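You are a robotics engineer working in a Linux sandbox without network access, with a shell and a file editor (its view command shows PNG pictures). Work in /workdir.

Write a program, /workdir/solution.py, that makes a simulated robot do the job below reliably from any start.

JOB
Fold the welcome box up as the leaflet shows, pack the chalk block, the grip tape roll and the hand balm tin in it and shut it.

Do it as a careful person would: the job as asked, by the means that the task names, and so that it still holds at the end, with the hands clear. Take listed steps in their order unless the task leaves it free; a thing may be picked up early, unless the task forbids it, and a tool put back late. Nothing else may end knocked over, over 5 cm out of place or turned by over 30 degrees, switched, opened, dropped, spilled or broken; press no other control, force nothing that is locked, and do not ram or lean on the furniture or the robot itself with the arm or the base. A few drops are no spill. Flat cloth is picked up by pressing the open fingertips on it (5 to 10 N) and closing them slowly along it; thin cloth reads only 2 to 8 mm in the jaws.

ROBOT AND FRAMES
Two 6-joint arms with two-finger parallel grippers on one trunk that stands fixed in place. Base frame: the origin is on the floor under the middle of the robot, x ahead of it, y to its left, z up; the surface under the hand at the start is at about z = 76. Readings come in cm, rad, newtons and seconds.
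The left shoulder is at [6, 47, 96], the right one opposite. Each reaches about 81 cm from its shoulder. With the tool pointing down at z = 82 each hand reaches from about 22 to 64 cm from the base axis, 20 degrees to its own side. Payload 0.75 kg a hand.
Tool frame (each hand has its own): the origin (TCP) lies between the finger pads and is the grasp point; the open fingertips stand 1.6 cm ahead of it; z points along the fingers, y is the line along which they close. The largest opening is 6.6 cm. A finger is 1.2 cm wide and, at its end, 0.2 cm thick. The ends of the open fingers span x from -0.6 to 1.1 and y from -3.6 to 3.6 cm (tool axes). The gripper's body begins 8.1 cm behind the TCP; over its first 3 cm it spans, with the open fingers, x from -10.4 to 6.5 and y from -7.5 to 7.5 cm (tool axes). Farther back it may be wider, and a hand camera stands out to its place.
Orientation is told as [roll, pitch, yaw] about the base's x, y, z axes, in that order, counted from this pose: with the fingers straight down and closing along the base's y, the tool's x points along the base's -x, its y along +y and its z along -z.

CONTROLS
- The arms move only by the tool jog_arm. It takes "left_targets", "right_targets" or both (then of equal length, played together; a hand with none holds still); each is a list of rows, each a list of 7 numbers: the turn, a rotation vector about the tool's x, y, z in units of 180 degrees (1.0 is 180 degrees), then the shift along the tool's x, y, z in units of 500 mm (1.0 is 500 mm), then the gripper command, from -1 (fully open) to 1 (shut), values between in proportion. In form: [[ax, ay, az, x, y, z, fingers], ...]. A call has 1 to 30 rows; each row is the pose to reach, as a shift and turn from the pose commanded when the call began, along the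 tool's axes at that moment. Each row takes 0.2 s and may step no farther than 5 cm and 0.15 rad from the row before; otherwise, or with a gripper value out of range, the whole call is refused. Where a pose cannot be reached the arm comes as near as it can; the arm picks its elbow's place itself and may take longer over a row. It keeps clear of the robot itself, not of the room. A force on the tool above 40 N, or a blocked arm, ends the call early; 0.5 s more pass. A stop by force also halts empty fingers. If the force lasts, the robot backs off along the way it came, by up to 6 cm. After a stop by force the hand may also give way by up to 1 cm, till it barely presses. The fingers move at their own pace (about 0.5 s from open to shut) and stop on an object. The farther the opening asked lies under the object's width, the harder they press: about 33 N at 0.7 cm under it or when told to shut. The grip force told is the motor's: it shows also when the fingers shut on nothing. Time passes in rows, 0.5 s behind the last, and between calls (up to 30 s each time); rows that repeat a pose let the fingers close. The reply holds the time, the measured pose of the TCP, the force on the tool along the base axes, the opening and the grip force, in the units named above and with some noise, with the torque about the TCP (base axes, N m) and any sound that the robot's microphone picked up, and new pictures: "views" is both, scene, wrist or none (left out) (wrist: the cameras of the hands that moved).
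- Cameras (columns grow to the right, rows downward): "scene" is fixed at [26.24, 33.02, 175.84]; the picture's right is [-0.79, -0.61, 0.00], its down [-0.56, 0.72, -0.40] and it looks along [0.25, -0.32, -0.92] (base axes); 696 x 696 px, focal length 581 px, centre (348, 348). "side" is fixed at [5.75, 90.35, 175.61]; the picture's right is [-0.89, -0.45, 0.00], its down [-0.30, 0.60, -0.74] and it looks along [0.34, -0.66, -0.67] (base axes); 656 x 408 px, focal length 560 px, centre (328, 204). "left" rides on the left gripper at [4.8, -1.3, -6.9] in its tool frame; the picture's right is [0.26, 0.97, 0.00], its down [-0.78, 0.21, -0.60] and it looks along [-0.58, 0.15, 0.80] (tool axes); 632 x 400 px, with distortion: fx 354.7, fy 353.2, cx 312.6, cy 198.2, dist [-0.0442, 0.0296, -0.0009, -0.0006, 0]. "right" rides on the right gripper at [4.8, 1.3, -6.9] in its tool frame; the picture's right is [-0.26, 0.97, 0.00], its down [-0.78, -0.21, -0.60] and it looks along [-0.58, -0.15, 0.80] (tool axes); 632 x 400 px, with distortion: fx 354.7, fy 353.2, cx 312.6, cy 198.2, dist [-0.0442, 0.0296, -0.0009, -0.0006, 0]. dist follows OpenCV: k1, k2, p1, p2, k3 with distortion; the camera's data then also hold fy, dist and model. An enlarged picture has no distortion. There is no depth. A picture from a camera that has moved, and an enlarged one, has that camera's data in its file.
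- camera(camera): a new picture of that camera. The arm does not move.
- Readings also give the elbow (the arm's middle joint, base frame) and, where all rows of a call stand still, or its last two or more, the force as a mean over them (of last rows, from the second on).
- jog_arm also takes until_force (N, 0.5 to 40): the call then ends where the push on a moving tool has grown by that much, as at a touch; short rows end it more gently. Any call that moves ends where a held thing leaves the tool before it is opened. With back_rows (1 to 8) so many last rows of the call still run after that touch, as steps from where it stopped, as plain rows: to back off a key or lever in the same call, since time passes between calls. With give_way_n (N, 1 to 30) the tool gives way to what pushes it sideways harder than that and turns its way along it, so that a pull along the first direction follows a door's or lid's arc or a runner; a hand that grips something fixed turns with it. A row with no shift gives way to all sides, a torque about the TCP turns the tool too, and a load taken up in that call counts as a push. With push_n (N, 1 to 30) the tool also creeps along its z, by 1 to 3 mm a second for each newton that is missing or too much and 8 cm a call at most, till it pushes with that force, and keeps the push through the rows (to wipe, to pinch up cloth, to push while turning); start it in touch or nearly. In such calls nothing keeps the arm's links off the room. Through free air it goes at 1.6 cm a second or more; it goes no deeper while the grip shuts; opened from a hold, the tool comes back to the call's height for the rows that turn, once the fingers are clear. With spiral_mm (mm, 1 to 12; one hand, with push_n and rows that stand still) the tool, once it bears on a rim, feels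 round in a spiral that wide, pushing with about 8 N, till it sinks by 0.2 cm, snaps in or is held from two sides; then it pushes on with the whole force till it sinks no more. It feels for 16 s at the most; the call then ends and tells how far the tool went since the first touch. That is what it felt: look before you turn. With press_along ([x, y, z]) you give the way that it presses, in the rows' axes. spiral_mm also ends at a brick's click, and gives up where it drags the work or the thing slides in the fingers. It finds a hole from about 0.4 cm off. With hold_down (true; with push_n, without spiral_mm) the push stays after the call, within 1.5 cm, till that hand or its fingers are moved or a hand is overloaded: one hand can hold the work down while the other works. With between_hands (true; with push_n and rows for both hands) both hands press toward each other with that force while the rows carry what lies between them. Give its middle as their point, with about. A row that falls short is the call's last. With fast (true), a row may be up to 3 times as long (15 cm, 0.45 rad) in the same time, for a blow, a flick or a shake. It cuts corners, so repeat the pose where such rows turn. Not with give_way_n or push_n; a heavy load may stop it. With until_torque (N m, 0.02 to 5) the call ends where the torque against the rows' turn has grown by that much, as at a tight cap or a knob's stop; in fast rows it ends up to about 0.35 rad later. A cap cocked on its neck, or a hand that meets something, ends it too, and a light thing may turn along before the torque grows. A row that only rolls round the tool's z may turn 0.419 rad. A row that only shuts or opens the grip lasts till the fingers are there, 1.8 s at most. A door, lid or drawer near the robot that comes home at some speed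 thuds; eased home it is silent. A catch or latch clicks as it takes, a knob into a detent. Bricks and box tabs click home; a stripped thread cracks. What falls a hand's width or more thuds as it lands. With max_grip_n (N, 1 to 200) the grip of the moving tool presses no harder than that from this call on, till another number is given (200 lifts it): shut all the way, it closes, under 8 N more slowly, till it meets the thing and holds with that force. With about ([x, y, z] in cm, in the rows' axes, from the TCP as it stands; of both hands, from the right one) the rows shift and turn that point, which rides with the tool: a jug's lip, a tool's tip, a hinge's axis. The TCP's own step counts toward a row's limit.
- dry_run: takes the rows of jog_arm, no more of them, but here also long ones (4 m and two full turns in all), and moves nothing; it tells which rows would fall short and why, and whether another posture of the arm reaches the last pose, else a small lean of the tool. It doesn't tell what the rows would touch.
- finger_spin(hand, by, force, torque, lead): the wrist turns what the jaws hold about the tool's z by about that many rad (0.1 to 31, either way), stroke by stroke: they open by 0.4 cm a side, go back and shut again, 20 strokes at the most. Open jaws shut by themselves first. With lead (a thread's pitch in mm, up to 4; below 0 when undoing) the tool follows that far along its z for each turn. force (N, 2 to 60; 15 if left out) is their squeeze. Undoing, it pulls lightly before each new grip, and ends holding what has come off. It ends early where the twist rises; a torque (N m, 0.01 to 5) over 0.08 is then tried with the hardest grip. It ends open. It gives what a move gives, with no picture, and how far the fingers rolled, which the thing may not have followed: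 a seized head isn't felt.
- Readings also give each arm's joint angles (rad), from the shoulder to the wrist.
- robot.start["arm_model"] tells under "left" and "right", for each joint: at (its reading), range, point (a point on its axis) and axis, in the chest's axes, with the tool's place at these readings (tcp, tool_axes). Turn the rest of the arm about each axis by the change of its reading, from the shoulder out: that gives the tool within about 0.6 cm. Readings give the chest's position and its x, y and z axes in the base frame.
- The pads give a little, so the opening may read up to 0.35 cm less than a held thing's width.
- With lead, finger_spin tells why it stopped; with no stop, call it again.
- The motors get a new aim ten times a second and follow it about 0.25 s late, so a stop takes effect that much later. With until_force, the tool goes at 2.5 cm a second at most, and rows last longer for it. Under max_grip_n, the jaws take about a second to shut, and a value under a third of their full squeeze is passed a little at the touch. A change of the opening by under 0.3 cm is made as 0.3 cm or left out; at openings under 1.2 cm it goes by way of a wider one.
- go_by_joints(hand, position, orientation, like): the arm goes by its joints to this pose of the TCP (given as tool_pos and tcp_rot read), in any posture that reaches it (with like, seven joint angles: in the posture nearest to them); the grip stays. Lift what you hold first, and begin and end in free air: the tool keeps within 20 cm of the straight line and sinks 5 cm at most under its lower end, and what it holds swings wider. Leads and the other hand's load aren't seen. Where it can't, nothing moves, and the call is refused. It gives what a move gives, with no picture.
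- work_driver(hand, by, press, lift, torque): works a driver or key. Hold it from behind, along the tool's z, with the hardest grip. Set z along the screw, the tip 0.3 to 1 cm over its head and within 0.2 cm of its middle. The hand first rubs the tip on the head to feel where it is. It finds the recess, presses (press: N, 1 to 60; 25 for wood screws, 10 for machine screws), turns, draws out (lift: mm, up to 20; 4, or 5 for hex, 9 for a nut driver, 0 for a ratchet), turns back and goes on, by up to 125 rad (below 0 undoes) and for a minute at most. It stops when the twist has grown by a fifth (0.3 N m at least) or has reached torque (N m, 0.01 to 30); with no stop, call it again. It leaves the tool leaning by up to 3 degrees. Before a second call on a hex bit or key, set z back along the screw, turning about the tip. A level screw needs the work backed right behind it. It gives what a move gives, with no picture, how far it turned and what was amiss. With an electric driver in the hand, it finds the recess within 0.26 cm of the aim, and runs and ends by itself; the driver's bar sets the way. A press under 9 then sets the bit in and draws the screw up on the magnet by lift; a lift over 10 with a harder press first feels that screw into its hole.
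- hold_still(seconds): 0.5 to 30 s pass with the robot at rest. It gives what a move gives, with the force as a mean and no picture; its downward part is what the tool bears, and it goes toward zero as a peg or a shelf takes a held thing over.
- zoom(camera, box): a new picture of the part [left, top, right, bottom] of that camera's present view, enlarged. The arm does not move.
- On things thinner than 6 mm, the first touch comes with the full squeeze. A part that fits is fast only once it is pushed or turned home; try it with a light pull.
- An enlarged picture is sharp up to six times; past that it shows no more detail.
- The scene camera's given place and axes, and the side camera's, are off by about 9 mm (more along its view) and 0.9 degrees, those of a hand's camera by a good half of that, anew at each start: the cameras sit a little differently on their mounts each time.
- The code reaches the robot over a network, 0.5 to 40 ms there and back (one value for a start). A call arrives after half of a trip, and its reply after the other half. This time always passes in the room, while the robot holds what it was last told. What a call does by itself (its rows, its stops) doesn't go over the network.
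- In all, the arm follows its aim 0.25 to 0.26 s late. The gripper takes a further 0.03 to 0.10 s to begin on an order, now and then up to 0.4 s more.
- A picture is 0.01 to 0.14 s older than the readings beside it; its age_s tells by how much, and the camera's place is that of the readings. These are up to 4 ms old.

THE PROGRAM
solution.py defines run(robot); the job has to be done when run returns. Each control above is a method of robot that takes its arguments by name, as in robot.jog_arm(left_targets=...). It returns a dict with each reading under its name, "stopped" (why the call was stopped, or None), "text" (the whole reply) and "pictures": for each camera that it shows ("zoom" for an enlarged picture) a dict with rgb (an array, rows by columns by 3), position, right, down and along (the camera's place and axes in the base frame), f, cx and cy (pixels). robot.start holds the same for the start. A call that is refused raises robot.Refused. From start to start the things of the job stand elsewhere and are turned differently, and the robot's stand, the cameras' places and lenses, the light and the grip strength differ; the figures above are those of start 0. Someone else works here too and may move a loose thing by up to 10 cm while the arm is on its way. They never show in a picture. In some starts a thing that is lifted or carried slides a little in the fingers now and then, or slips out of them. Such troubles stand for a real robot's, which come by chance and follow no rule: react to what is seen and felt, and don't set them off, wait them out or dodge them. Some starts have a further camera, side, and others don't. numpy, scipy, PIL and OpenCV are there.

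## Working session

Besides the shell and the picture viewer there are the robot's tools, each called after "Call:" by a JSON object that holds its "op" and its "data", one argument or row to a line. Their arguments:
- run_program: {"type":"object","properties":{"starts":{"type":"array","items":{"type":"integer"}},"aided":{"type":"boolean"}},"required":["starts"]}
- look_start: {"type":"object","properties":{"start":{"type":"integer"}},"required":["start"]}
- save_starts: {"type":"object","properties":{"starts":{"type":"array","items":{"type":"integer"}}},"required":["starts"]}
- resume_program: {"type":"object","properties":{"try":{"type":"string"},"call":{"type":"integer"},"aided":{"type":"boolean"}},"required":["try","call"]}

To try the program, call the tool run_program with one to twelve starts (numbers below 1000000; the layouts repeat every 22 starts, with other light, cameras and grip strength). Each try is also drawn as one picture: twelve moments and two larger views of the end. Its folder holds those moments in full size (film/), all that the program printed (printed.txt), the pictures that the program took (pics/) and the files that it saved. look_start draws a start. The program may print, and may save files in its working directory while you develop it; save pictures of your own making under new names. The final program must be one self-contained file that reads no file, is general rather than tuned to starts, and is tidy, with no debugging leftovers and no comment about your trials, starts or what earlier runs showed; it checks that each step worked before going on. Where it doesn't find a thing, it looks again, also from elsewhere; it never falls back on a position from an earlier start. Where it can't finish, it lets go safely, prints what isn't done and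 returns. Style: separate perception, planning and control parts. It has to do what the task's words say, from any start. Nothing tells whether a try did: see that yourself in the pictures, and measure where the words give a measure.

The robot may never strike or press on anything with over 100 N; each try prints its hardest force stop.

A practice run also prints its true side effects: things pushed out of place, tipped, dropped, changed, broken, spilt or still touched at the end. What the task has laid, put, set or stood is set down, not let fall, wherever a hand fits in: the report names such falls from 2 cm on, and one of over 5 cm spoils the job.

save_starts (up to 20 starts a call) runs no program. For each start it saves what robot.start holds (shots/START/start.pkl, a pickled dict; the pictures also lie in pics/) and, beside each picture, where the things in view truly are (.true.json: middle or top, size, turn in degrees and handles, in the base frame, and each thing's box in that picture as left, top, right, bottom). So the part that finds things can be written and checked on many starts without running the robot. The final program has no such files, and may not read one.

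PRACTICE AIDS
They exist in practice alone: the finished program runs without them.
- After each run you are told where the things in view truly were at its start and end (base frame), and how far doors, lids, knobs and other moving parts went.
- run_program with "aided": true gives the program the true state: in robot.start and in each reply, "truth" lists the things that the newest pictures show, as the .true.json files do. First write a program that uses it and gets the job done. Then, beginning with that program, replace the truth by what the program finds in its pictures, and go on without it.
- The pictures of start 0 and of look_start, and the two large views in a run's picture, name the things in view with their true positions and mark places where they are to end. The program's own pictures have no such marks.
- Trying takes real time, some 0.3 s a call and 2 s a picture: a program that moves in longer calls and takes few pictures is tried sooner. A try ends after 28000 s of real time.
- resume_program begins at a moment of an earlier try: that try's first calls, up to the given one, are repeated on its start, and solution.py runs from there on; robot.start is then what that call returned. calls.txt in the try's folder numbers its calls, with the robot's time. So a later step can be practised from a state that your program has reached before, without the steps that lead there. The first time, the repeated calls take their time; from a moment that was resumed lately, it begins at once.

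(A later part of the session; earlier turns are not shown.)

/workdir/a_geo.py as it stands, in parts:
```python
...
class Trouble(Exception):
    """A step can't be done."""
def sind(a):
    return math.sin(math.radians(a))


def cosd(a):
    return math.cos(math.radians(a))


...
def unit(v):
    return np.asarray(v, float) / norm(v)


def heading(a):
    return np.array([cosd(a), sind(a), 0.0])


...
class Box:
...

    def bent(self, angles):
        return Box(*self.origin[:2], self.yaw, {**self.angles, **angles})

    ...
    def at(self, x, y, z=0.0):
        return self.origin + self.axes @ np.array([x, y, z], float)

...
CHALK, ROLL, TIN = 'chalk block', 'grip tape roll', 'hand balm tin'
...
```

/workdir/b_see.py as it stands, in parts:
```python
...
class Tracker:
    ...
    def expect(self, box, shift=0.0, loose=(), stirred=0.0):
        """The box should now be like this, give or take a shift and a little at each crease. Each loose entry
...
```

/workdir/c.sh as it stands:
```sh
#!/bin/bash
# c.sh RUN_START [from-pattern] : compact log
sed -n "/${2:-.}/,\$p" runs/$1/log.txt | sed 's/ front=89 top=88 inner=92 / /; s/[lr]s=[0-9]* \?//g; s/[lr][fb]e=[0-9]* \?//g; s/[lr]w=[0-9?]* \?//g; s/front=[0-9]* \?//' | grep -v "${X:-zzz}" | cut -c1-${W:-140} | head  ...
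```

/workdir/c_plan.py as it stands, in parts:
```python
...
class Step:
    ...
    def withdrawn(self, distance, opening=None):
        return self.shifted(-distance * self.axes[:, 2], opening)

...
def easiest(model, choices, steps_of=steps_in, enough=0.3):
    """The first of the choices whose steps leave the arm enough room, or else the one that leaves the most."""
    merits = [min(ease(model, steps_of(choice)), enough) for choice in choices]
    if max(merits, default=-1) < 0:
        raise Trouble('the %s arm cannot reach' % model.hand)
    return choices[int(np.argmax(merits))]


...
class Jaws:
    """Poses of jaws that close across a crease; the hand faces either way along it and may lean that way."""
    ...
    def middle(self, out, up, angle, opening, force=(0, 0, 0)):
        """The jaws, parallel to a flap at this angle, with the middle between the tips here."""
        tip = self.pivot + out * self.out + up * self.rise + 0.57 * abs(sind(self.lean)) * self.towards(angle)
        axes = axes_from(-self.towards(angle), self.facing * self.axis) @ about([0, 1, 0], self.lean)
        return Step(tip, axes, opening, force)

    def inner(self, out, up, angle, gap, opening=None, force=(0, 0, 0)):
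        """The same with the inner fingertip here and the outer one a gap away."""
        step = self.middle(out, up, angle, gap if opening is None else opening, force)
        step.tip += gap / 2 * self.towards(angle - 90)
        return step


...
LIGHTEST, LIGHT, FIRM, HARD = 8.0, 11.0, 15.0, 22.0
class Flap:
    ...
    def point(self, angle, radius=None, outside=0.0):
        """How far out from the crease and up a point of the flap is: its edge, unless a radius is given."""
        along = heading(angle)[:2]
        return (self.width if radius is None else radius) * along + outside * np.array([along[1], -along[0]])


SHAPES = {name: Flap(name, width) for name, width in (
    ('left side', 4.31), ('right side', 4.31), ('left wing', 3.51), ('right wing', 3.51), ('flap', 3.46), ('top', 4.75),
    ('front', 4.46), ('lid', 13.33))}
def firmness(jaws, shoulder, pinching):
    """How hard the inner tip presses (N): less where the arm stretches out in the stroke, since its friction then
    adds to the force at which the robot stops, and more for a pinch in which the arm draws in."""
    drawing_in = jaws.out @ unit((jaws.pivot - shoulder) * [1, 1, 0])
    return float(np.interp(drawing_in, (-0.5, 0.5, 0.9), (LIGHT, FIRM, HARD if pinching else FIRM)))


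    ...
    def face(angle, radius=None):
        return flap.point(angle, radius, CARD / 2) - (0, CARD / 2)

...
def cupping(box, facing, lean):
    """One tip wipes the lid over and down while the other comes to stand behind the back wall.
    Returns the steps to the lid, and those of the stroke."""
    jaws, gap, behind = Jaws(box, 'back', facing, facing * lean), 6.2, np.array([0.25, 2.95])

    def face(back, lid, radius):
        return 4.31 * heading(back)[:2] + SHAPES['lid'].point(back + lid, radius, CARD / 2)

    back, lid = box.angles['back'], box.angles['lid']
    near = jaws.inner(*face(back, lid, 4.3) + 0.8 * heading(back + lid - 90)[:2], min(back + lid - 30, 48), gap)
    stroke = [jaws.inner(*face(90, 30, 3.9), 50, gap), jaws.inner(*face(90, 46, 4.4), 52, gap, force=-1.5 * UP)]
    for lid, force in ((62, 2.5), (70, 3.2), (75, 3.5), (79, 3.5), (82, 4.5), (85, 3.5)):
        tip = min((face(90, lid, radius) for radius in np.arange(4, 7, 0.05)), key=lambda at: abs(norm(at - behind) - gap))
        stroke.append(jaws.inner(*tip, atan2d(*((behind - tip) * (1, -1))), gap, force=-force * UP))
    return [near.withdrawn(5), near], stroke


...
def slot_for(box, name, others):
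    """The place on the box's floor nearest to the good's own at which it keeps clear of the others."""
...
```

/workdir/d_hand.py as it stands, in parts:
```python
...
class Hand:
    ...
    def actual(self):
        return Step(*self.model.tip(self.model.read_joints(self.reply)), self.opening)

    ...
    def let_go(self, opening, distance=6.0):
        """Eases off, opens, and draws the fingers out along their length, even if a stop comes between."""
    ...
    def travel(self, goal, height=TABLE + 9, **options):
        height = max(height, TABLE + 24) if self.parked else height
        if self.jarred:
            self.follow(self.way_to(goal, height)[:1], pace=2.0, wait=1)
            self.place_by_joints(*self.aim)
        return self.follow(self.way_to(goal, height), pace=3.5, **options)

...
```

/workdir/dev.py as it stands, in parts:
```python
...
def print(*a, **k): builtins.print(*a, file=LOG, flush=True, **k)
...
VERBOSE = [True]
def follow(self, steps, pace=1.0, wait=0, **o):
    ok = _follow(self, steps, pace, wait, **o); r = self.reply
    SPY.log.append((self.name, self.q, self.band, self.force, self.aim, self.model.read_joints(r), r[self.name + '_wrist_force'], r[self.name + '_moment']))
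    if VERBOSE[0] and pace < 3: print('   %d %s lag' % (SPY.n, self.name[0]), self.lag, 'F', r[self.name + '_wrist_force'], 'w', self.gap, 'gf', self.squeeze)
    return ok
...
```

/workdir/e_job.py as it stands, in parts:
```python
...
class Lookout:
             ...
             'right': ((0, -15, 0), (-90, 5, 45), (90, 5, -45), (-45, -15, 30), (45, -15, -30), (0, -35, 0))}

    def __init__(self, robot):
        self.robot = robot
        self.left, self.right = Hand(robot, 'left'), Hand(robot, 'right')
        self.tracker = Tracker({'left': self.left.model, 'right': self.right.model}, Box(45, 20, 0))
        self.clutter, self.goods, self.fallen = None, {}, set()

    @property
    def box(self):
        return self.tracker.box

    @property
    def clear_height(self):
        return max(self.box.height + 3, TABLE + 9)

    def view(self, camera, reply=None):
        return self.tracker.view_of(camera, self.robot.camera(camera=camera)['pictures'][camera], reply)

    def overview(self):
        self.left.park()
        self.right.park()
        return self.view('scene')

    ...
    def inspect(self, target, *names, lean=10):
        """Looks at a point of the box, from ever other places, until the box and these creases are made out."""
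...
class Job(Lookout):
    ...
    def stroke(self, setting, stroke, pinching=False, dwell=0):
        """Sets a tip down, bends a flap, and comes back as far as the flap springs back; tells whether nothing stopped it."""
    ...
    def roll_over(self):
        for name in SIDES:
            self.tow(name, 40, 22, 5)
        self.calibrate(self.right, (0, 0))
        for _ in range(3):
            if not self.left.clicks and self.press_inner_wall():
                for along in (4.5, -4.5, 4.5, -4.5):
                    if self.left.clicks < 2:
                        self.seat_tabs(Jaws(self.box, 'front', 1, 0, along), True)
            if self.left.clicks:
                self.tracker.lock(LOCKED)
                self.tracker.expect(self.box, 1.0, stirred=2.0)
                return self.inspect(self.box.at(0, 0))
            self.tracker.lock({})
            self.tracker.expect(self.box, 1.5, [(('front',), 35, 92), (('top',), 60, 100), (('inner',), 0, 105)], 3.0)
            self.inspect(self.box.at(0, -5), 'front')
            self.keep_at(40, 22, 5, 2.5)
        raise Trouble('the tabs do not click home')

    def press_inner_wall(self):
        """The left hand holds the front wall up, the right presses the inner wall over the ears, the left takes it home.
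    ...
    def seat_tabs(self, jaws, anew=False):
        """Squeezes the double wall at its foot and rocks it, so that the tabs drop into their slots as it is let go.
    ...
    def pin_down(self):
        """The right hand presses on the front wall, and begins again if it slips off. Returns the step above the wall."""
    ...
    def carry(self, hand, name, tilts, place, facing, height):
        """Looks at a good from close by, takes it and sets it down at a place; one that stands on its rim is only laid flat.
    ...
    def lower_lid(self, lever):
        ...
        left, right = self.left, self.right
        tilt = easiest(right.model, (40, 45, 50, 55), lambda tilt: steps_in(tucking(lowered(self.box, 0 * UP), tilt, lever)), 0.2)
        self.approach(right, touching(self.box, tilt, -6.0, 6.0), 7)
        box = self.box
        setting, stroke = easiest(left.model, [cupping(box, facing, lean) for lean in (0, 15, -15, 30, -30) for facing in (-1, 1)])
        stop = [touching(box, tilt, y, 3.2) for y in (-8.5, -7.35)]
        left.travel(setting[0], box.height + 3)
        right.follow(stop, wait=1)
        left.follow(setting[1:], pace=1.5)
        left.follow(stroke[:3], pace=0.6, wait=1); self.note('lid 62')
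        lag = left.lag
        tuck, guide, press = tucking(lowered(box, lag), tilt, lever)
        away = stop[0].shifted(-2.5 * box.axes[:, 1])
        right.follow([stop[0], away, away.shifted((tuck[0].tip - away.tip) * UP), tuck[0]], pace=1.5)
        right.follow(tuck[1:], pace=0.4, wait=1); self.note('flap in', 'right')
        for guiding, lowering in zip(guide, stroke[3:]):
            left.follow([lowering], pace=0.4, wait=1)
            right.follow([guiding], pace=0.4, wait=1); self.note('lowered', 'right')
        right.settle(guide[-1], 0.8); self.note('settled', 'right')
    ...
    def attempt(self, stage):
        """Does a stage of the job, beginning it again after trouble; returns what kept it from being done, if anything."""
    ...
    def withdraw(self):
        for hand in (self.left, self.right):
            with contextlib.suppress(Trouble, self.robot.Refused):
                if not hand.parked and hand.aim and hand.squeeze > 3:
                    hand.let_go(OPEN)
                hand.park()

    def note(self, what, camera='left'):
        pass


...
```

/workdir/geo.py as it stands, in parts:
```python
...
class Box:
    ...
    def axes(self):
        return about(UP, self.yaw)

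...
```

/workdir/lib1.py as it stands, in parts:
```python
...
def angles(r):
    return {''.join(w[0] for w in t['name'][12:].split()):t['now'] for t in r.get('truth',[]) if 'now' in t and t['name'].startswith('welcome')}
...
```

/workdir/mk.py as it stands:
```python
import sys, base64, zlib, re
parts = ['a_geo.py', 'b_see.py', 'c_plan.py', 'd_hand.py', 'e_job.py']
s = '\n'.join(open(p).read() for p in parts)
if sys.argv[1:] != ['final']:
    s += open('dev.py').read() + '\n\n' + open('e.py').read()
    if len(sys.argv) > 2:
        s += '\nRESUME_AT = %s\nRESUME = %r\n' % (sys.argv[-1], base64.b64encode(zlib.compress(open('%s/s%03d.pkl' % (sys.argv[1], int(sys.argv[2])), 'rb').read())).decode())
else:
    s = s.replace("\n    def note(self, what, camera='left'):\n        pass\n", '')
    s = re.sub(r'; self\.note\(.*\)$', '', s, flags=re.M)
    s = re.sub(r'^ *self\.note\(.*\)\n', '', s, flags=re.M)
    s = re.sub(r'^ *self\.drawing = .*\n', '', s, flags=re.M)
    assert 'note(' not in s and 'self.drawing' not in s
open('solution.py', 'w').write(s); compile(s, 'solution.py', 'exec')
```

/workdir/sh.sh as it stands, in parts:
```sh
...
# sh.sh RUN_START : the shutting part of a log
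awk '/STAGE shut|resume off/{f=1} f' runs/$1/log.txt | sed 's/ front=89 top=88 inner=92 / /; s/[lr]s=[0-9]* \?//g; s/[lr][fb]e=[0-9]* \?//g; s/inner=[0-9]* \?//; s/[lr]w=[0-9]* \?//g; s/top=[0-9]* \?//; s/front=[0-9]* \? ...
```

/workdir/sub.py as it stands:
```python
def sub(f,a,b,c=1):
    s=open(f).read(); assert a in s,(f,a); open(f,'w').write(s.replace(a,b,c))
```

```bash
cd /workdir && python3 - <<'E'
from sub import sub
sub('c_plan.py', '''    adds to the force at which the robot stops, and more for a pinch in which the arm draws in."""
    drawing_in = jaws.out @ unit((jaws.pivot - shoulder) * [1, 1, 0])
    return float(np.interp(drawing_in, (-0.5, 0.5, 0.9), (LIGHT, FIRM, HARD if pinching else FIRM)))
''', '''    adds to the force at which the robot stops, and more for a pinch in which the arm draws in; but not at the wall's
    top, where a hard pinch would buckle the crease next to it."""
    drawing_in = jaws.out @ unit((jaws.pivot - shoulder) * [1, 1, 0])
    most = HARD if pinching and jaws.name != 'top' else FIRM
    return float(np.interp(drawing_in, (-0.5, 0.5, 0.9), (LIGHT, FIRM, most)))
''')
sub('c_plan.py', '''    near = jaws.inner(*face(back, lid, 4.3) + 0.8 * heading(back + lid - 90)[:2], min(back + lid - 30, 48), gap)
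''', '''    slope = np.clip(back + lid - 30, 32, 48)
    off_table = (gap * cosd(slope) + 1.2 - face(back, lid, 0)[1]) / sind(np.clip(back + lid, 30, 90))
    near = jaws.inner(*face(back, lid, max(off_table, 4.3)) + 0.8 * heading(back + lid - 90)[:2], slope, gap)
''')
sub('a_geo.py', '''    def bent(self, angles):
''', '''    @property
    def doubled(self):
        """Whether the front wall stands, with the inner wall down behind it."""
        return self.angles['front'] > 80 and self.angles['top'] + self.angles['inner'] > 160

    def bent(self, angles):
''')
sub('e_job.py', '''            if not self.left.clicks and self.press_inner_wall():
                for along in (4.5, -4.5, 4.5, -4.5):
                    if self.left.clicks < 2:
                        self.seat_tabs(Jaws(self.box, 'front', 1, 0, along), True)
''', '''            if not self.left.clicks and (self.box.doubled or self.press_inner_wall()):
                for along in (4.5, -4.5, 4.5, -4.5):
                    if self.left.clicks >= 2 or not self.seat_tabs(Jaws(self.box, 'front', 1, 0, along), True):
                        break
''')
sub('e_job.py', '''        left.follow(setting[1:], pace=1.5)
        left.follow(stroke[:3], pace=0.6, wait=1); self.note('lid 62')
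''', '''        if not (left.follow(setting[1:], pace=1.5) and left.follow(stroke[:3], pace=0.6, wait=1)):
            raise Trouble('the left hand is stopped at the lid')
        self.note('lid 62')
''')
E
cat > e.py <<'E'
def trial(job):
    job.calibrate = lambda *a: None
    tow = job.tow; job.tow = lambda *a: None
    job.roll_over()
    overview(job)
E
python3 mk.py runs/090_start109 336; sed -n '/^def whole/,/^def run/p' dev.py >/dev/null
```

```text
(no output)
```

Call:
{"op": "resume_program", "data": {
  "try": "090_start109",
  "call": 336,
  "aided": true
}}

```text
start 109: the program crashed; ended at 814 s after 2 calls; force stops 0; side effects: none; picture: runs/094_start109/film.png
truly, at the start (base frame, cm): welcome box middle [43.2, 25.0, 76.1], turned -89.0 degrees; chalk block middle [46.6, -8.1, 78.3], turned -154.0 degrees; welcome box inside top [43.4, 25.0, 76.3], turned -89.0 degrees; grip tape roll middle [38.2, -11.5, 78.1], turned -158.0 degrees; hand balm tin middle [29.9, -14.9, 78.1], turned -158.0 degrees; welcome box right front ear middle [33.9, 14.0, 76.1], turned to -0.0 degrees (shut 90.0, open 0.0); welcome box front wall middle [33.9, 24.8, 76.1], turned to -0.0 degrees (shut 90.0, open 0.0); welcome box wall top middle [31.4, 24.8, 76.1], turned to 0.0 degrees (shut 90.0, open 0.0); welcome box right side middle [43.4, 14.2, 76.1], turned to 0.0 degrees (shut 90.0, open 0.0); welcome box inner wall middle [29.0, 24.7, 76.1], turned to 0.0 degrees (shut 90.0, open 0.0); welcome box right back ear middle [52.7, 14.3, 76.1], turned to 0.0 degrees (shut 90.0, open 0.0); welcome box back wall middle [52.6, 25.1, 76.1], turned to -0.0 degrees (shut 90.0, open 0.0); welcome box left front ear middle [33.5, 35.6, 76.1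], turned to -0.0 degrees (shut 90.0, open 0.0); welcome box left side middle [43.1, 35.8, 76.1], turned to -0.0 degrees (shut 90.0, open 0.0); goods board middle [38.2, -11.5, 76.4], turned -158.0 degrees; welcome box left back ear middle [52.3, 35.9, 76.1], turned to 0.0 degrees (shut 90.0, open 0.0)
truly, at the end (base frame, cm): welcome box middle [40.1, 22.1, 76.2], turned 7.0 degrees; chalk block middle [46.6, -8.1, 78.3], turned -154.0 degrees; welcome box inside top [40.1, 22.3, 76.3], turned 7.0 degrees; grip tape roll middle [38.2, -11.5, 78.1], turned -158.0 degrees; hand balm tin middle [29.9, -14.9, 78.1], turned -158.0 degrees; welcome box wall top middle [41.0, 15.3, 80.6], turned to 72.9 degrees (shut 90.0, open 0.0); welcome box left front ear middle [35.1, 14.6, 78.2], turned to 89.5 degrees (shut 90.0, open 0.0); welcome box inner wall middle [40.9, 15.9, 78.6], turned to 99.5 degrees (shut 90.0, open 0.0); welcome box left side middle [31.6, 21.1, 78.3], turned to 91.1 degrees (shut 90.0, open 0.0); welcome box front wall middle [41.0, 15.0, 78.3], turned to 88.9 degrees (shut 90.0, open 0.0); welcome box right front ear middle [46.8, 16.0, 78.3], turned to 89.5 degrees (shut 90.0, open 0.0); welcome box left back ear middle [32.9, 29.0, 78.2], turned to 68.6 degrees (shut 90.0, open 0.0); welcome box right side middle [48.7, 23.2, 78.3], turned to 90.2 degrees (shut 90.0, open 0.0); welcome box right back ear middle [45.5, 30.3, 78.3], turned to 73.9 degrees (shut 90.0, open 0.0); welcome box back wall middle [39.0, 31.4, 76.2], turned to -0.0 degrees (shut 90.0, open 0.0); welcome box lid middle [37.9, 40.1, 76.2], turned to 0.0 degrees (shut 90.0, open 0.0)
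truly, parts that move: welcome box right front ear turns from 90 (shut) to 0 (open) degrees: -0 at the start, -8.2 to 133.2 on the way, 89.5 at the end; welcome box front wall turns from 90 (shut) to 0 (open) degrees: -0 at the start, -0.2 to 90.6 on the way, 88.9 at the end; welcome box wall top turns from 90 (shut) to 0 (open) degrees: 0 at the start, 0 to 158 on the way, 72.9 at the end; welcome box right side turns from 90 (shut) to 0 (open) degrees: 0 at the start, 0 to 139.2 on the way, 90.2 at the end; welcome box inner wall turns from 90 (shut) to 0 (open) degrees: 0 at the start, -1.2 to 100 on the way, 99.5 at the end; welcome box right back ear turns from 90 (shut) to 0 (open) degrees: 0 at the start, -8.2 to 141 on the way, 73.9 at the end; welcome box back wall turns from 90 (shut) to 0 (open) degrees: -0 at the start, -1.5 to 0.7 on the way, -0 at the end; welcome box left front ear turns from 90 (shut) to 0 (open) degrees: -0 at the start, -13.1 to 147.3 on the way, 89.5 at the end
diverged
```

```bash
cd /workdir; W=170 ./c.sh 094_start109
```

```text
resume off [0.57 0.19 0.  ] 1 {'left front ear': 11, 'right front ear': 11}
```

```bash
cd /workdir && echo "LAX = True" >> e.py && python3 mk.py runs/090_start109 336
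```

```text
(no output)
```

Call:
{"op": "resume_program", "data": {
  "try": "090_start109",
  "call": 336,
  "aided": true
}}

```text
start 109: the program ran to its end; ended at 854 s after 27 calls; force stops 0; side effects: none; picture: runs/095_start109/film.png
truly, at the start (base frame, cm): welcome box middle [43.2, 25.0, 76.1], turned -89.0 degrees; chalk block middle [46.6, -8.1, 78.3], turned -154.0 degrees; welcome box inside top [43.4, 25.0, 76.3], turned -89.0 degrees; grip tape roll middle [38.2, -11.5, 78.1], turned -158.0 degrees; hand balm tin middle [29.9, -14.9, 78.1], turned -158.0 degrees; welcome box right front ear middle [33.9, 14.0, 76.1], turned to -0.0 degrees (shut 90.0, open 0.0); welcome box front wall middle [33.9, 24.8, 76.1], turned to -0.0 degrees (shut 90.0, open 0.0); welcome box wall top middle [31.4, 24.8, 76.1], turned to 0.0 degrees (shut 90.0, open 0.0); welcome box right side middle [43.4, 14.2, 76.1], turned to 0.0 degrees (shut 90.0, open 0.0); welcome box inner wall middle [29.0, 24.7, 76.1], turned to 0.0 degrees (shut 90.0, open 0.0); welcome box right back ear middle [52.7, 14.3, 76.1], turned to 0.0 degrees (shut 90.0, open 0.0); welcome box back wall middle [52.6, 25.1, 76.1], turned to -0.0 degrees (shut 90.0, open 0.0); welcome box left front ear middle [33.5, 35.6, 76.1], turned to -0.0 degrees (shut 90.0, open 0.0); welcome box left side middle [43.1, 35.8, 76.1], turned to -0.0 degrees (shut 90.0, open 0.0); goods board middle [38.2, -11.5, 76.4], turned -158.0 degrees; welcome box left back ear middle [52.3, 35.9, 76.1], turned to 0.0 degrees (shut 90.0, open 0.0)
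truly, at the end (base frame, cm): welcome box middle [40.2, 22.0, 76.2], turned 7.0 degrees; chalk block middle [46.6, -8.1, 78.3], turned -154.0 degrees; welcome box inside top [40.2, 22.2, 76.3], turned 7.0 degrees; grip tape roll middle [38.2, -11.5, 78.1], turned -158.0 degrees; hand balm tin middle [29.9, -14.9, 78.1], turned -158.0 degrees; welcome box left side middle [31.7, 20.9, 78.3], turned to 90.0 degrees (shut 90.0, open 0.0); welcome box wall top middle [41.1, 15.2, 80.5], turned to 84.2 degrees (shut 90.0, open 0.0); welcome box left back ear middle [32.9, 28.8, 78.3], turned to 68.5 degrees (shut 90.0, open 0.0); welcome box left front ear middle [35.2, 14.5, 78.3], turned to 89.5 degrees (shut 90.0, open 0.0); welcome box inner wall middle [41.1, 15.6, 78.4], turned to 94.8 degrees (shut 90.0, open 0.0); welcome box front wall middle [41.2, 14.9, 78.3], turned to 89.3 degrees (shut 90.0, open 0.0); welcome box back wall middle [39.1, 31.3, 76.2], turned to -0.2 degrees (shut 90.0, open 0.0); welcome box right back ear middle [45.6, 30.2, 78.3], turned to 73.8 degrees (shut 90.0, open 0.0); welcome box right side middle [48.9, 23.1, 78.3], turned to 88.8 degrees (shut 90.0, open 0.0); welcome box lid middle [38.0, 40.0, 76.2], turned to 0.2 degrees (shut 90.0, open 0.0); welcome box left lid wing middle [28.2, 39.0, 76.2], turned to 0.1 degrees (shut 90.0, open 0.0)
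truly, parts that move: welcome box right front ear turns from 90 (shut) to 0 (open) degrees: -0 at the start, -0 to -0 on the way, -0 at the end; welcome box front wall turns from 90 (shut) to 0 (open) degrees: -0 at the start, -0 to 89.9 on the way, 89.3 at the end; welcome box wall top turns from 90 (shut) to 0 (open) degrees: 0 at the start, 0 to 84.2 on the way, 84.2 at the end; welcome box right side turns from 90 (shut) to 0 (open) degrees: 0 at the start, 0 to 90.2 on the way, 88.8 at the end; welcome box inner wall turns from 90 (shut) to 0 (open) degrees: 0 at the start, 0 to 108.5 on the way, 94.8 at the end; welcome box right back ear turns from 90 (shut) to 0 (open) degrees: 0 at the start, 0 to 73.9 on the way, 73.8 at the end; welcome box back wall turns from 90 (shut) to 0 (open) degrees: -0 at the start, -0.7 to 0.2 on the way, -0.2 at the end; welcome box left front ear turns from 90 (shut) to 0 (open) degrees: -0 at the start, -0 to 89.6 on the way, 89.5 at the end
```

```bash
cd /workdir; cut -c1-170 runs/095_start109/log.txt | head -50
```

```text
resume off [0.57 0.19 0.  ] 1 {'left front ear': 11}
   340 l lag [-0.13  0.13 -0.09] F [-0.3, 2.0, 5.2] w 3.47 gf 0.0
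   341 l lag [-0.09 -0.11 -0.1 ] F [3.9, -4.3, 6.0] w 1.46 gf 22.1
   342 l lag [ 0.06 -0.02 -0.01] F [-8.8, 9.2, 1.6] w 0.85 gf 22.4
   343 l lag [-0.01 -0.02  0.05] F [8.7, -11.1, -5.6] w 0.85 gf 22.2
   344 l lag [ 0.06 -0.01 -0.01] F [-8.5, 10.4, 2.2] w 0.85 gf 22.3
   345 l lag [-0.   -0.03  0.01] F [8.8, -10.2, -6.2] w 0.85 gf 22.8
346 note squeezed 0.85 [40.2, 22.2, 76.2] 8.0 0 lfe=90 front=90 inner=108 top=72 ls=91 rs=90 lbe=68 rbe=74
   347 l lag [-0.03  0.01  0.09] F [9.7, -10.2, -4.9] w 1.65 gf 0.1
   348 l lag [0.04 0.03 0.05] F [9.3, -8.1, -6.7] w 3.06 gf 0.0
   349 l lag [ 0.04 -0.04  0.09] F [0.4, 1.7, -7.6] w 3.06 gf 0.0
   351 l lag [-0.04 -0.05 -0.01] F [2.7, -2.2, 3.8] w 3.55 gf 0.1
   352 l lag [-0.02 -0.06 -0.09] F [3.8, -3.5, 6.8] w 0.85 gf 21.6
   353 l lag [ 0.07 -0.03  0.02] F [-12.2, 10.9, 2.6] w 0.85 gf 22.3
   354 l lag [-0.06 -0.02  0.03] F [14.5, -10.9, -5.6] w 0.85 gf 21.9
   355 l lag [0.02 0.   0.04] F [-11.9, 11.7, 1.6] w 0.85 gf 21.8
   356 l lag [-0.   -0.09  0.08] F [13.9, -11.0, -4.7] w 0.85 gf 22.0
357 note squeezed 0.85 [40.3, 22.0, 76.3] 7.0 0 front=90 inner=104 top=76 rs=89 rbe=74 ls=90 lbe=68
  >> 358 heard: click, click
   358 l lag [-0.04 -0.03  0.05] F [13.3, -10.2, -4.9] w 1.65 gf 0.1
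   359 l lag [-0.05  0.07  0.03] F [10.1, -7.7, -6.8] w 3.06 gf 0.1
   360 l lag [ 0.12 -0.07  0.14] F [-0.5, 1.4, -7.0] w 3.06 gf 0.1
362 t854 see left ok [168 172] [40.5 21.8  6.7] front=89 top=88 inner=92 ls=90 lfe=90 lbe=69 rs=89 rfe=90 rbe=74 | true [40.2, 22.0] 7.0  ls=90 top=84 lbe=68 lfe=90 inner
363 over  ls=90 top=84 lbe=68 lfe=90 inner=95 front=89 rbe=74 rs=89
```

```bash
cd /workdir && cat > e.py <<'E'
def trial(job):
    hand = job.left
    follow = hand.follow
    def pieces(steps, pace=1.0, wait=0, **o):
        if pace == 3.5 and hand.gap < 4.7 and hand.squeeze > 5:
            for s in steps:
                ok = follow([s], pace, wait, **o)
                print('tip', (hand.actual.tip - job.box.origin) @ job.box.axes, 'lag', hand.lag, 'x', hand.actual.axes[:, 0] @ job.box.axes)
                job.note('piece', 'scene')
            return ok
        return follow(steps, pace, wait, **o)
    hand.follow = pieces
    job.carry(hand, ROLL, (10, 18, 25), slot_for(job.box, ROLL, [job.goods[CHALK]]), job.box.yaw, 5.6)
LAX = True
E
python3 mk.py runs/090_start109 608 609
```

```text
(no output)
```

Call:
{"op": "resume_program", "data": {
  "try": "090_start109",
  "call": 609,
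  "aided": true
}}

```text
start 109: the program ran to its end; ended at 1499 s after 24 calls; force stops 1, the hardest at 48 N; side effects: none; picture: runs/096_start109/film.png
truly, at the start (base frame, cm): welcome box middle [43.2, 25.0, 76.1], turned -89.0 degrees; chalk block middle [46.6, -8.1, 78.3], turned -154.0 degrees; welcome box inside top [43.4, 25.0, 76.3], turned -89.0 degrees; grip tape roll middle [38.2, -11.5, 78.1], turned -158.0 degrees; hand balm tin middle [29.9, -14.9, 78.1], turned -158.0 degrees; welcome box right front ear middle [33.9, 14.0, 76.1], turned to -0.0 degrees (shut 90.0, open 0.0); welcome box front wall middle [33.9, 24.8, 76.1], turned to -0.0 degrees (shut 90.0, open 0.0); welcome box wall top middle [31.4, 24.8, 76.1], turned to 0.0 degrees (shut 90.0, open 0.0); welcome box right side middle [43.4, 14.2, 76.1], turned to 0.0 degrees (shut 90.0, open 0.0); welcome box inner wall middle [29.0, 24.7, 76.1], turned to 0.0 degrees (shut 90.0, open 0.0); welcome box right back ear middle [52.7, 14.3, 76.1], turned to 0.0 degrees (shut 90.0, open 0.0); welcome box back wall middle [52.6, 25.1, 76.1], turned to -0.0 degrees (shut 90.0, open 0.0); welcome box left front ear middle [33.5, 35.6, 76.1], turned to -0.0 degrees (shut 90.0, open 0.0); welcome box left side middle [43.1, 35.8, 76.1], turned to -0.0 degrees (shut 90.0, open 0.0); goods board middle [38.2, -11.5, 76.4], turned -158.0 degrees; welcome box left back ear middle [52.3, 35.9, 76.1], turned to 0.0 degrees (shut 90.0, open 0.0)
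truly, at the end (base frame, cm): welcome box middle [40.6, 20.3, 76.1], turned -10.0 degrees; chalk block middle [40.8, 23.4, 77.7], turned -100.0 degrees; welcome box inside top [40.7, 20.4, 76.3], turned -10.0 degrees; grip tape roll middle [44.9, 18.5, 77.5], turned -107.0 degrees; hand balm tin middle [29.9, -14.9, 78.1], turned -158.0 degrees; welcome box wall top middle [39.4, 13.5, 80.4], turned to 92.2 degrees (shut 90.0, open 0.0); welcome box inner wall middle [39.5, 13.9, 78.3], turned to 86.9 degrees (shut 90.0, open 0.0); welcome box front wall middle [39.3, 13.2, 78.3], turned to 89.3 degrees (shut 90.0, open 0.0); welcome box right side middle [49.2, 18.7, 78.3], turned to 89.4 degrees (shut 90.0, open 0.0); welcome box right back ear middle [48.0, 26.0, 78.3], turned to 86.8 degrees (shut 90.0, open 0.0); welcome box back wall middle [42.2, 28.8, 77.7], turned to 46.2 degrees (shut 90.0, open 0.0); welcome box left side middle [32.1, 21.8, 78.3], turned to 89.4 degrees (shut 90.0, open 0.0); welcome box left back ear middle [35.7, 28.3, 78.3], turned to 85.7 degrees (shut 90.0, open 0.0); welcome box lid middle [42.9, 32.9, 85.4], turned to 20.4 degrees (shut 90.0, open 0.0); welcome box right lid wing middle [50.7, 30.0, 86.3], turned to 89.3 degrees (shut 90.0, open 0.0); welcome box left lid wing middle [34.5, 33.0, 86.3], turned to 88.5 degrees (shut 90.0, open 0.0)
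truly, parts that move: welcome box right front ear turns from 90 (shut) to 0 (open) degrees: -0 at the start, -0 to -0 on the way, -0 at the end; welcome box front wall turns from 90 (shut) to 0 (open) degrees: -0 at the start, -0 to 90.4 on the way, 89.3 at the end; welcome box wall top turns from 90 (shut) to 0 (open) degrees: 0 at the start, 0 to 92.2 on the way, 92.2 at the end; welcome box right side turns from 90 (shut) to 0 (open) degrees: 0 at the start, 0 to 90.3 on the way, 89.4 at the end; welcome box inner wall turns from 90 (shut) to 0 (open) degrees: 0 at the start, 0 to 106.7 on the way, 86.9 at the end; welcome box right back ear turns from 90 (shut) to 0 (open) degrees: 0 at the start, 0 to 145.8 on the way, 86.8 at the end; welcome box back wall turns from 90 (shut) to 0 (open) degrees: -0 at the start, -0 to 48.2 on the way, 46.2 at the end; welcome box left front ear turns from 90 (shut) to 0 (open) degrees: -0 at the start, -0 to 114.4 on the way, 89.5 at the end
```

```bash
cd /workdir; W=150 ./c.sh 096_start109 | sed 's/inner=[0-9]* \?//; s/top=[0-9]* \?//'
```

```text
resume off [0.47 0.25 0.  ] 1 {}
613 sight left grip  [ 38.15 -11.83  76.9 ] 0 box [  3.29 -31.83] | true [38.3, -11.5, 78.1] -158.0 
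   614 l lag [-0.05  0.05 -0.04] F [-12.6, 22.2, 2.0] w 6.59 gf 0.1
   615 l lag [-0.04  0.01 -0.04] F [-3.7, 6.6, 3.0] w 4.5 gf 14.3
616 note taken [40.6, 20.3, 76.1] -10.0 0 
tip [  3.49 -32.05   6.53] lag [ 0.04 -0.03  0.18] x [-0.58  0.7  -0.43]
618 note piece [40.6, 20.3, 76.1] -10.0 0 
tip [  6.55 -24.81   6.49] lag [-0.07 -0.05  0.14] x [-0.73  0.55 -0.41]
620 note piece [40.6, 20.3, 76.1] -10.0 0 back=46 
tip [  7.94 -16.96   6.57] lag [ 0.02 -0.04  0.22] x [-0.83  0.37 -0.41]
622 note piece [40.6, 20.3, 76.1] -10.0 0 back=46 
tip [ 7.39 -8.99  6.47] lag [ 0.07 -0.04  0.12] x [-0.89  0.18 -0.42]
624 note piece [40.6, 20.3, 76.1] -10.0 0 back=46 lid=20
tip [ 4.87 -1.42  6.43] lag [-0.01 -0.12  0.08] x [-0.91  0.   -0.42]
626 note piece [40.6, 20.3, 76.1] -10.0 0 back=46 lid=20 
tip [ 4.81 -1.34  6.44] lag [-0.05 -0.03  0.09] x [-0.91  0.   -0.42]
628 note piece [40.6, 20.3, 76.1] -10.0 0 back=46 lid=20 
   629 l lag [-0.04  0.19 -0.11] F [1.0, -1.2, 9.2] w 4.5 gf 13.9
630 note laid [40.6, 20.3, 76.1] -10.0 0 back=46 lid=20 
   631 l lag [-0.11  0.31 -0.44] F [0.3, -0.1, 5.1] w 5.5 gf 0.0
   632 l lag [-0.01  0.01 -0.21] F [1.7, -2.5, 2.7] w 5.5 gf 0.2
   633 l lag [0.07 0.   0.03] F [8.3, -7.5, -4.5] w 5.5 gf 0.1
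```

```bash
cd /workdir && cat > e.py <<'E'
def trial(job):
    job.carry(job.left, ROLL, (10, 18, 25), slot_for(job.box, ROLL, [job.goods[CHALK]]), job.box.yaw, 5.6)
LAX = True
E
python3 mk.py runs/090_start109 608 609; python3 - <<'E'
import cv2,numpy as np
a=[cv2.imread('/workdir/runs/090_start109/film/09_1492s.png'),cv2.imread('/workdir/runs/096_start109/k624.jpg')]
h=min(x.shape[0] for x in a)
cv2.imwrite('/workdir/v/m.png',np.hstack([cv2.resize(x,None,fx=h/x.shape[0],fy=h/x.shape[0]) for x in a]))
E
```

```text
(no output)
```

Call:
{"op": "resume_program", "data": {
  "try": "090_start109",
  "call": 609,
  "aided": true
}}

```text
start 109: the program ran to its end; ended at 1496 s after 13 calls; force stops 0; side effects: none; picture: runs/097_start109/film.png
truly, at the start (base frame, cm): welcome box middle [43.2, 25.0, 76.1], turned -89.0 degrees; chalk block middle [46.6, -8.1, 78.3], turned -154.0 degrees; welcome box inside top [43.4, 25.0, 76.3], turned -89.0 degrees; grip tape roll middle [38.2, -11.5, 78.1], turned -158.0 degrees; hand balm tin middle [29.9, -14.9, 78.1], turned -158.0 degrees; welcome box right front ear middle [33.9, 14.0, 76.1], turned to -0.0 degrees (shut 90.0, open 0.0); welcome box front wall middle [33.9, 24.8, 76.1], turned to -0.0 degrees (shut 90.0, open 0.0); welcome box wall top middle [31.4, 24.8, 76.1], turned to 0.0 degrees (shut 90.0, open 0.0); welcome box right side middle [43.4, 14.2, 76.1], turned to 0.0 degrees (shut 90.0, open 0.0); welcome box inner wall middle [29.0, 24.7, 76.1], turned to 0.0 degrees (shut 90.0, open 0.0); welcome box right back ear middle [52.7, 14.3, 76.1], turned to 0.0 degrees (shut 90.0, open 0.0); welcome box back wall middle [52.6, 25.1, 76.1], turned to -0.0 degrees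 (shut 90.0, open 0.0); welcome box left front ear middle [33.5, 35.6, 76.1], turned to -0.0 degrees (shut 90.0, open 0.0); welcome box left side middle [43.1, 35.8, 76.1], turned to -0.0 degrees (shut 90.0, open 0.0); goods board middle [38.2, -11.5, 76.4], turned -158.0 degrees; welcome box left back ear middle [52.3, 35.9, 76.1], turned to 0.0 degrees (shut 90.0, open 0.0)
truly, at the end (base frame, cm): welcome box middle [40.6, 20.3, 76.1], turned -10.0 degrees; chalk block middle [40.8, 23.4, 77.7], turned -100.0 degrees; grip tape roll middle [44.8, 18.6, 77.5], turned -107.0 degrees; hand balm tin middle [29.9, -14.9, 78.1], turned -158.0 degrees; welcome box wall top middle [39.4, 13.5, 80.4], turned to 92.2 degrees (shut 90.0, open 0.0); welcome box inner wall middle [39.5, 13.9, 78.3], turned to 86.9 degrees (shut 90.0, open 0.0); welcome box front wall middle [39.4, 13.2, 78.3], turned to 89.3 degrees (shut 90.0, open 0.0); welcome box right side middle [49.2, 18.7, 78.3], turned to 89.4 degrees (shut 90.0, open 0.0); welcome box right back ear middle [48.0, 26.0, 78.3], turned to 86.8 degrees (shut 90.0, open 0.0); welcome box left side middle [32.1, 21.8, 78.3], turned to 89.4 degrees (shut 90.0, open 0.0); welcome box back wall middle [42.2, 28.8, 77.7], turned to 46.2 degrees (shut 90.0, open 0.0); welcome box left back ear middle [35.7, 28.3, 78.3], turned to 85.7 degrees (shut 90.0, open 0.0); welcome box lid middle [42.9, 32.9, 85.4], turned to 20.4 degrees (shut 90.0, open 0.0); welcome box right lid wing middle [50.7, 30.0, 86.3], turned to 89.3 degrees (shut 90.0, open 0.0); welcome box left lid wing middle [34.5, 33.0, 86.3], turned to 88.5 degrees (shut 90.0, open 0.0); welcome box lid flap middle [43.3, 34.8, 93.1], turned to 44.6 degrees (shut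 90.0, open 0.0)
truly, parts that move: welcome box right front ear turns from 90 (shut) to 0 (open) degrees: -0 at the start, -0 to -0 on the way, -0 at the end; welcome box front wall turns from 90 (shut) to 0 (open) degrees: -0 at the start, -0 to 89.3 on the way, 89.3 at the end; welcome box wall top turns from 90 (shut) to 0 (open) degrees: 0 at the start, 0 to 92.2 on the way, 92.2 at the end; welcome box right side turns from 90 (shut) to 0 (open) degrees: 0 at the start, 0 to 89.4 on the way, 89.4 at the end; welcome box inner wall turns from 90 (shut) to 0 (open) degrees: 0 at the start, 0 to 86.9 on the way, 86.9 at the end; welcome box right back ear turns from 90 (shut) to 0 (open) degrees: 0 at the start, 0 to 86.8 on the way, 86.8 at the end; welcome box back wall turns from 90 (shut) to 0 (open) degrees: -0 at the start, -0 to 46.2 on the way, 46.2 at the end; welcome box left front ear turns from 90 (shut) to 0 (open) degrees: -0 at the start, -0 to 89.5 on the way, 89.5 at the end
```

```bash
cd /workdir; W=150 ./c.sh 097_start109 | sed 's/inner=[0-9]* \?//; s/top=[0-9]* \?//'
```

```text
resume off [0.47 0.25 0.  ] 1 {}
613 sight left grip  [ 38.16 -11.82  76.9 ] 0 box [  3.3  -31.82] | true [38.3, -11.5, 78.1] -158.0 
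   614 l lag [-0.07  0.03 -0.08] F [-12.8, 22.2, 1.8] w 6.59 gf 0.0
   615 l lag [-0.02 -0.1  -0.07] F [7.1, -9.9, 5.3] w 4.5 gf 14.0
616 note taken [40.6, 20.3, 76.1] -10.0 0 back=46
   618 l lag [-0.07  0.25 -0.15] F [-1.0, 1.1, 9.6] w 4.5 gf 13.9
619 note laid [40.6, 20.3, 76.1] -10.0 0 back=46 lid=20 flap=45
   620 l lag [-0.17  0.34 -0.44] F [-2.6, 1.3, 6.1] w 5.49 gf 0.0
   621 l lag [-0.    0.02 -0.22] F [5.2, -6.9, 3.4] w 5.5 gf 0.0
   622 l lag [ 0.03 -0.    0.05] F [8.4, -6.3, -5.5] w 5.5 gf 0.1
```

View /workdir/v/m.png

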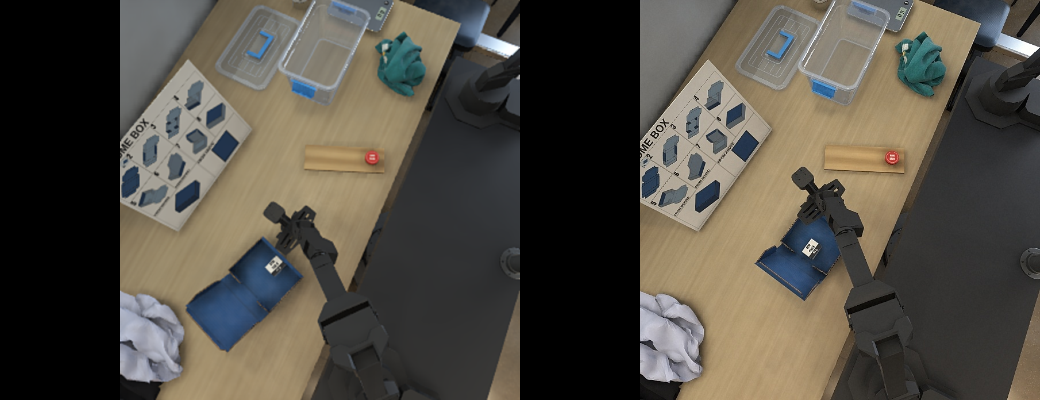

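```bash
cd /workdir && cat > e.py <<'E'
def trial(job):
    print(job.attempt(job.shut)); job.withdraw(); overview(job)
LAX = True
E
python3 mk.py runs/090_start109 668
```

```text
(no output)
```

Call:
{"op": "resume_program", "data": {
  "try": "090_start109",
  "call": 668,
  "aided": true
}}

```text
start 109: the program ran to its end; ended at 1710 s after 60 calls; force stops 0; side effects: none; picture: runs/098_start109/film.png
truly, at the start (base frame, cm): welcome box middle [43.2, 25.0, 76.1], turned -89.0 degrees; chalk block middle [46.6, -8.1, 78.3], turned -154.0 degrees; welcome box inside top [43.4, 25.0, 76.3], turned -89.0 degrees; grip tape roll middle [38.2, -11.5, 78.1], turned -158.0 degrees; hand balm tin middle [29.9, -14.9, 78.1], turned -158.0 degrees; welcome box right front ear middle [33.9, 14.0, 76.1], turned to -0.0 degrees (shut 90.0, open 0.0); welcome box front wall middle [33.9, 24.8, 76.1], turned to -0.0 degrees (shut 90.0, open 0.0); welcome box wall top middle [31.4, 24.8, 76.1], turned to 0.0 degrees (shut 90.0, open 0.0); welcome box right side middle [43.4, 14.2, 76.1], turned to 0.0 degrees (shut 90.0, open 0.0); welcome box inner wall middle [29.0, 24.7, 76.1], turned to 0.0 degrees (shut 90.0, open 0.0); welcome box right back ear middle [52.7, 14.3, 76.1], turned to 0.0 degrees (shut 90.0, open 0.0); welcome box back wall middle [52.6, 25.1, 76.1], turned to -0.0 degrees (shut 90.0, open 0.0); welcome box left front ear middle [33.5, 35.6, 76.1], turned to -0.0 degrees (shut 90.0, open 0.0); welcome box left side middle [43.1, 35.8, 76.1], turned to -0.0 degrees (shut 90.0, open 0.0); goods board middle [38.2, -11.5, 76.4], turned -158.0 degrees; welcome box left back ear middle [52.3, 35.9, 76.1], turned to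 0.0 degrees (shut 90.0, open 0.0)
truly, at the end (base frame, cm): welcome box middle [39.3, 15.9, 76.1], turned 1.0 degrees; chalk block middle [39.5, 20.4, 77.7], turned -84.0 degrees; welcome box inside top [39.3, 16.0, 76.3], turned 1.0 degrees; grip tape roll middle [44.9, 26.7, 78.3], turned -79.0 degrees; hand balm tin middle [35.3, 19.4, 77.5], turned -90.0 degrees; teal t-shirt middle [34.8, -53.6, 79.0], its own corners (two of the hem, then the upper outer ends) [[27.1, -51.5, 76.2], [33.7, -56.4, 76.5], [33.6, -62.1, 76.1], [29.3, -44.6, 76.1]], the middle of its top edge [44.7, -56.0, 76.9], 18% lying open; kitchen scale tare button middle [49.4, -76.5, 77.9], slid to -0.0 (shut 0.0, open 0.2); table box right latch middle [59.3, -57.4, 87.9], turned to 148.0 degrees (shut 0.0, open 150.0); welcome box lid flap middle [39.0, 40.1, 82.9], turned to 61.5 degrees (shut 90.0, open 0.0); kitchen scale middle [58.0, -71.0, 76.9], turned -90.0 degrees
truly, parts that move: welcome box right front ear turns from 90 (shut) to 0 (open) degrees: -0 at the start, -0 to 89.6 on the way, 89.6 at the end; welcome box front wall turns from 90 (shut) to 0 (open) degrees: -0 at the start, -0 to 89.4 on the way, 89.3 at the end; welcome box wall top turns from 90 (shut) to 0 (open) degrees: 0 at the start, 0 to 92.3 on the way, 92.3 at the end; welcome box right side turns from 90 (shut) to 0 (open) degrees: 0 at the start, 0 to 91.7 on the way, 91.6 at the end; welcome box inner wall turns from 90 (shut) to 0 (open) degrees: 0 at the start, 0 to 86.9 on the way, 86.8 at the end; welcome box right back ear turns from 90 (shut) to 0 (open) degrees: 0 at the start, 0 to 108.4 on the way, 86.5 at the end; welcome box back wall turns from 90 (shut) to 0 (open) degrees: -0 at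 the start, -0 to 46.2 on the way, 9 at the end; welcome box left front ear turns from 90 (shut) to 0 (open) degrees: -0 at the start, -0 to 89.5 on the way, 89.5 at the end
```

```bash
cd /workdir; X=" lag " W=170 ./c.sh 098_start109 | sed 's/inner=[0-9]* \?//; s/top=[0-9]* \?//'
```

```text
resume off [ -3.12 -12.43   0.  ] 12 {'back': -22, 'lid': -11}
== STAGE shut 670 t0
678 t1604 see left FAIL [108 199] [ 41.  20. -12.] back=35 lid=15 flap=45 | true [38.9, 17.0] -1.0  back=4 lid=6 
680 t1609 see left ok [167 257] [38.9 16.7 -1.8] back=34 lid=15 flap=45 | true [38.9, 17.0] -1.0  lid=6 back=4 flap=45 
685 t1623 see right FAIL d[0. 0. 0.] [ 98 190] [38.9 16.7 -1.8] back=34 lid=15 flap=45 | true [38.9, 17.0] -1.0  back=4
690 note lid 62 [39.1, 16.9, 76.1] -1.0 0 back=9 lid=10 
693 note flap in [39.1, 17.0, 76.1] -1.0 0 back=9 lid=10 
696 note lowered [39.1, 17.0, 76.1] -1.0 0 back=9 lid=10 
699 note lowered [39.1, 17.0, 76.1] -1.0 0 back=9 lid=10 
702 note lowered [39.1, 17.0, 76.1] -1.0 0 back=9 lid=10 
704 note settled [39.1, 17.0, 76.1] -1.0 0 back=9 lid=10 
706 note deeper [39.1, 17.0, 76.1] -1.0 0 back=9 lid=10 
709 note off [39.3, 15.9, 76.1] 1.0 0 back=9 lid=10 
711 note pressed [39.3, 15.9, 76.1] 1.0 0 back=9 lid=10 
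720 t1690 see scene FAIL [180 274] [38.9 16.7 -1.8] back=50? lid=45? flap=70? | true [39.3, 15.9] 1.0  flap=62
723 t1700 see left FAIL [197 262] [38.9 16.7 -1.8] back=50? lid=45? flap=70? | true [39.3, 15.9] 1.0  lid=10 back=9 flap=62 
725 t1706 see left ok [186 260] [39.3 15.4  0.2] back=97 lid=82 flap=42 | true [39.3, 15.9] 1.0  flap=62 lid=10 back=9 
None
728 over  flap=62
```

```bash
cd /workdir && python3 - <<'E'
import glob,re
out=[]
for d in sorted(glob.glob('runs/08[49]_start*/log.txt')+glob.glob('runs/090_start*/log.txt')):
    t=open(d).read()
    if 'STAGE shut' not in t: continue
    L=[l for l in t.split('STAGE shut',1)[1].split('\n') if ' see ' in l]
    m=re.search(r'see (\w+) (\w+) \[ *(\d+) +(\d+)\]',L[-1]); out.append('%.2f'%(int(m[3])/int(m[4])))
print(' '.join(sorted(out)))
# all accepted looks with low support
low=[]
n=0
for d in sorted(glob.glob('runs/089_start*/log.txt')+glob.glob('runs/090_start*/log.txt')):
    if 'start100' in d: continue
    for l in open(d):
        if 'STAGE' in l: st=l.split()[2]
        m=re.search(r'^(\d+) .*see (\w+) ok.* \[ *(\d+) +(\d+)\] \[',l)
        if m:
            n+=1; r=int(m[3])/int(m[4])
            if r<0.75: low.append('%s/%s/%s:%.2f'%(d[5:-8].replace('_start','s'),st[:9],m[2][0],r))
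print(n,len(low)); print(' '.join(low))
E
cat > e.py <<'E'
def trial(job):
    left, right = job.left, job.right
    above, box = job.pin_down(), job.box
    def holding(back, lid, facing, lean, opening=0):
        angle = box.angles['flap']
        jaws = Jaws(box.bent({'back': back, 'lid': lid}), 'flap', facing, facing * lean, -4.0)
        return jaws.middle(*SHAPES['flap'].point(angle, 1.0), angle, opening)
    start = box.angles['back'], box.angles['lid']
    plans = [[holding(*start, f, l, 2.2).withdrawn(5), holding(*start, f, l, 2.2)] + [holding(*a, f, l) for a in np.linspace(start, (8, 3), 9)] for l in (25, 15) for f in (-1, 1)]
    plan = easiest(left.model, plans)
    VERBOSE[0] = False
    left.travel(plan[0], box.height + 4); left.follow(plan[1:2]); left.follow(plan[2:3], wait=4, max_grip_n=20)
    left.follow(plan[2:], wait=1); job.note('down'); left.follow(plan[:4:-1], wait=1)
    left.let_go(3.0); right.follow([above, above.withdrawn(9)], pace=1.5)
    job.tracker.expect(box.bent({'back': 35, 'lid': 15}), 0.7, [(('back',), 0, 70), (('lid',), 0, 60)], 2.0)
    job.inspect(box.at(0, 5, 4), 'back', 'lid')
    print(job.attempt(job.shut)); job.withdraw()
LAX = True
E
python3 mk.py runs/090_start109 608 609
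```

```text
0.63 0.97 0.98 0.98 0.98 0.98 0.98 0.98 0.98 0.98 0.99 0.99 0.99 0.99 0.99 0.99 0.99 0.99 0.99 0.99 0.99 0.99 0.99 0.99 0.99 0.99 0.99 0.99 0.99 0.99 1.00 1.00 1.00 1.00 1.00
1603 12
089s81/fold_ears/s:0.75 089s85/fold_ears/l:0.65 089s95/fold_side/l:0.69 089s95/fold_fron/l:0.63 089s95/fold_fron/l:0.67 090s102/fold_side/l:0.69 090s102/fold_fron/l:0.70 090s102/fold_fron/l:0.64 090s102/roll_over/r:0.75 090s103/find_blan/l:0.72 090s108/fold_fron/l:0.70 090s108/fold_fron/l:0.58
```

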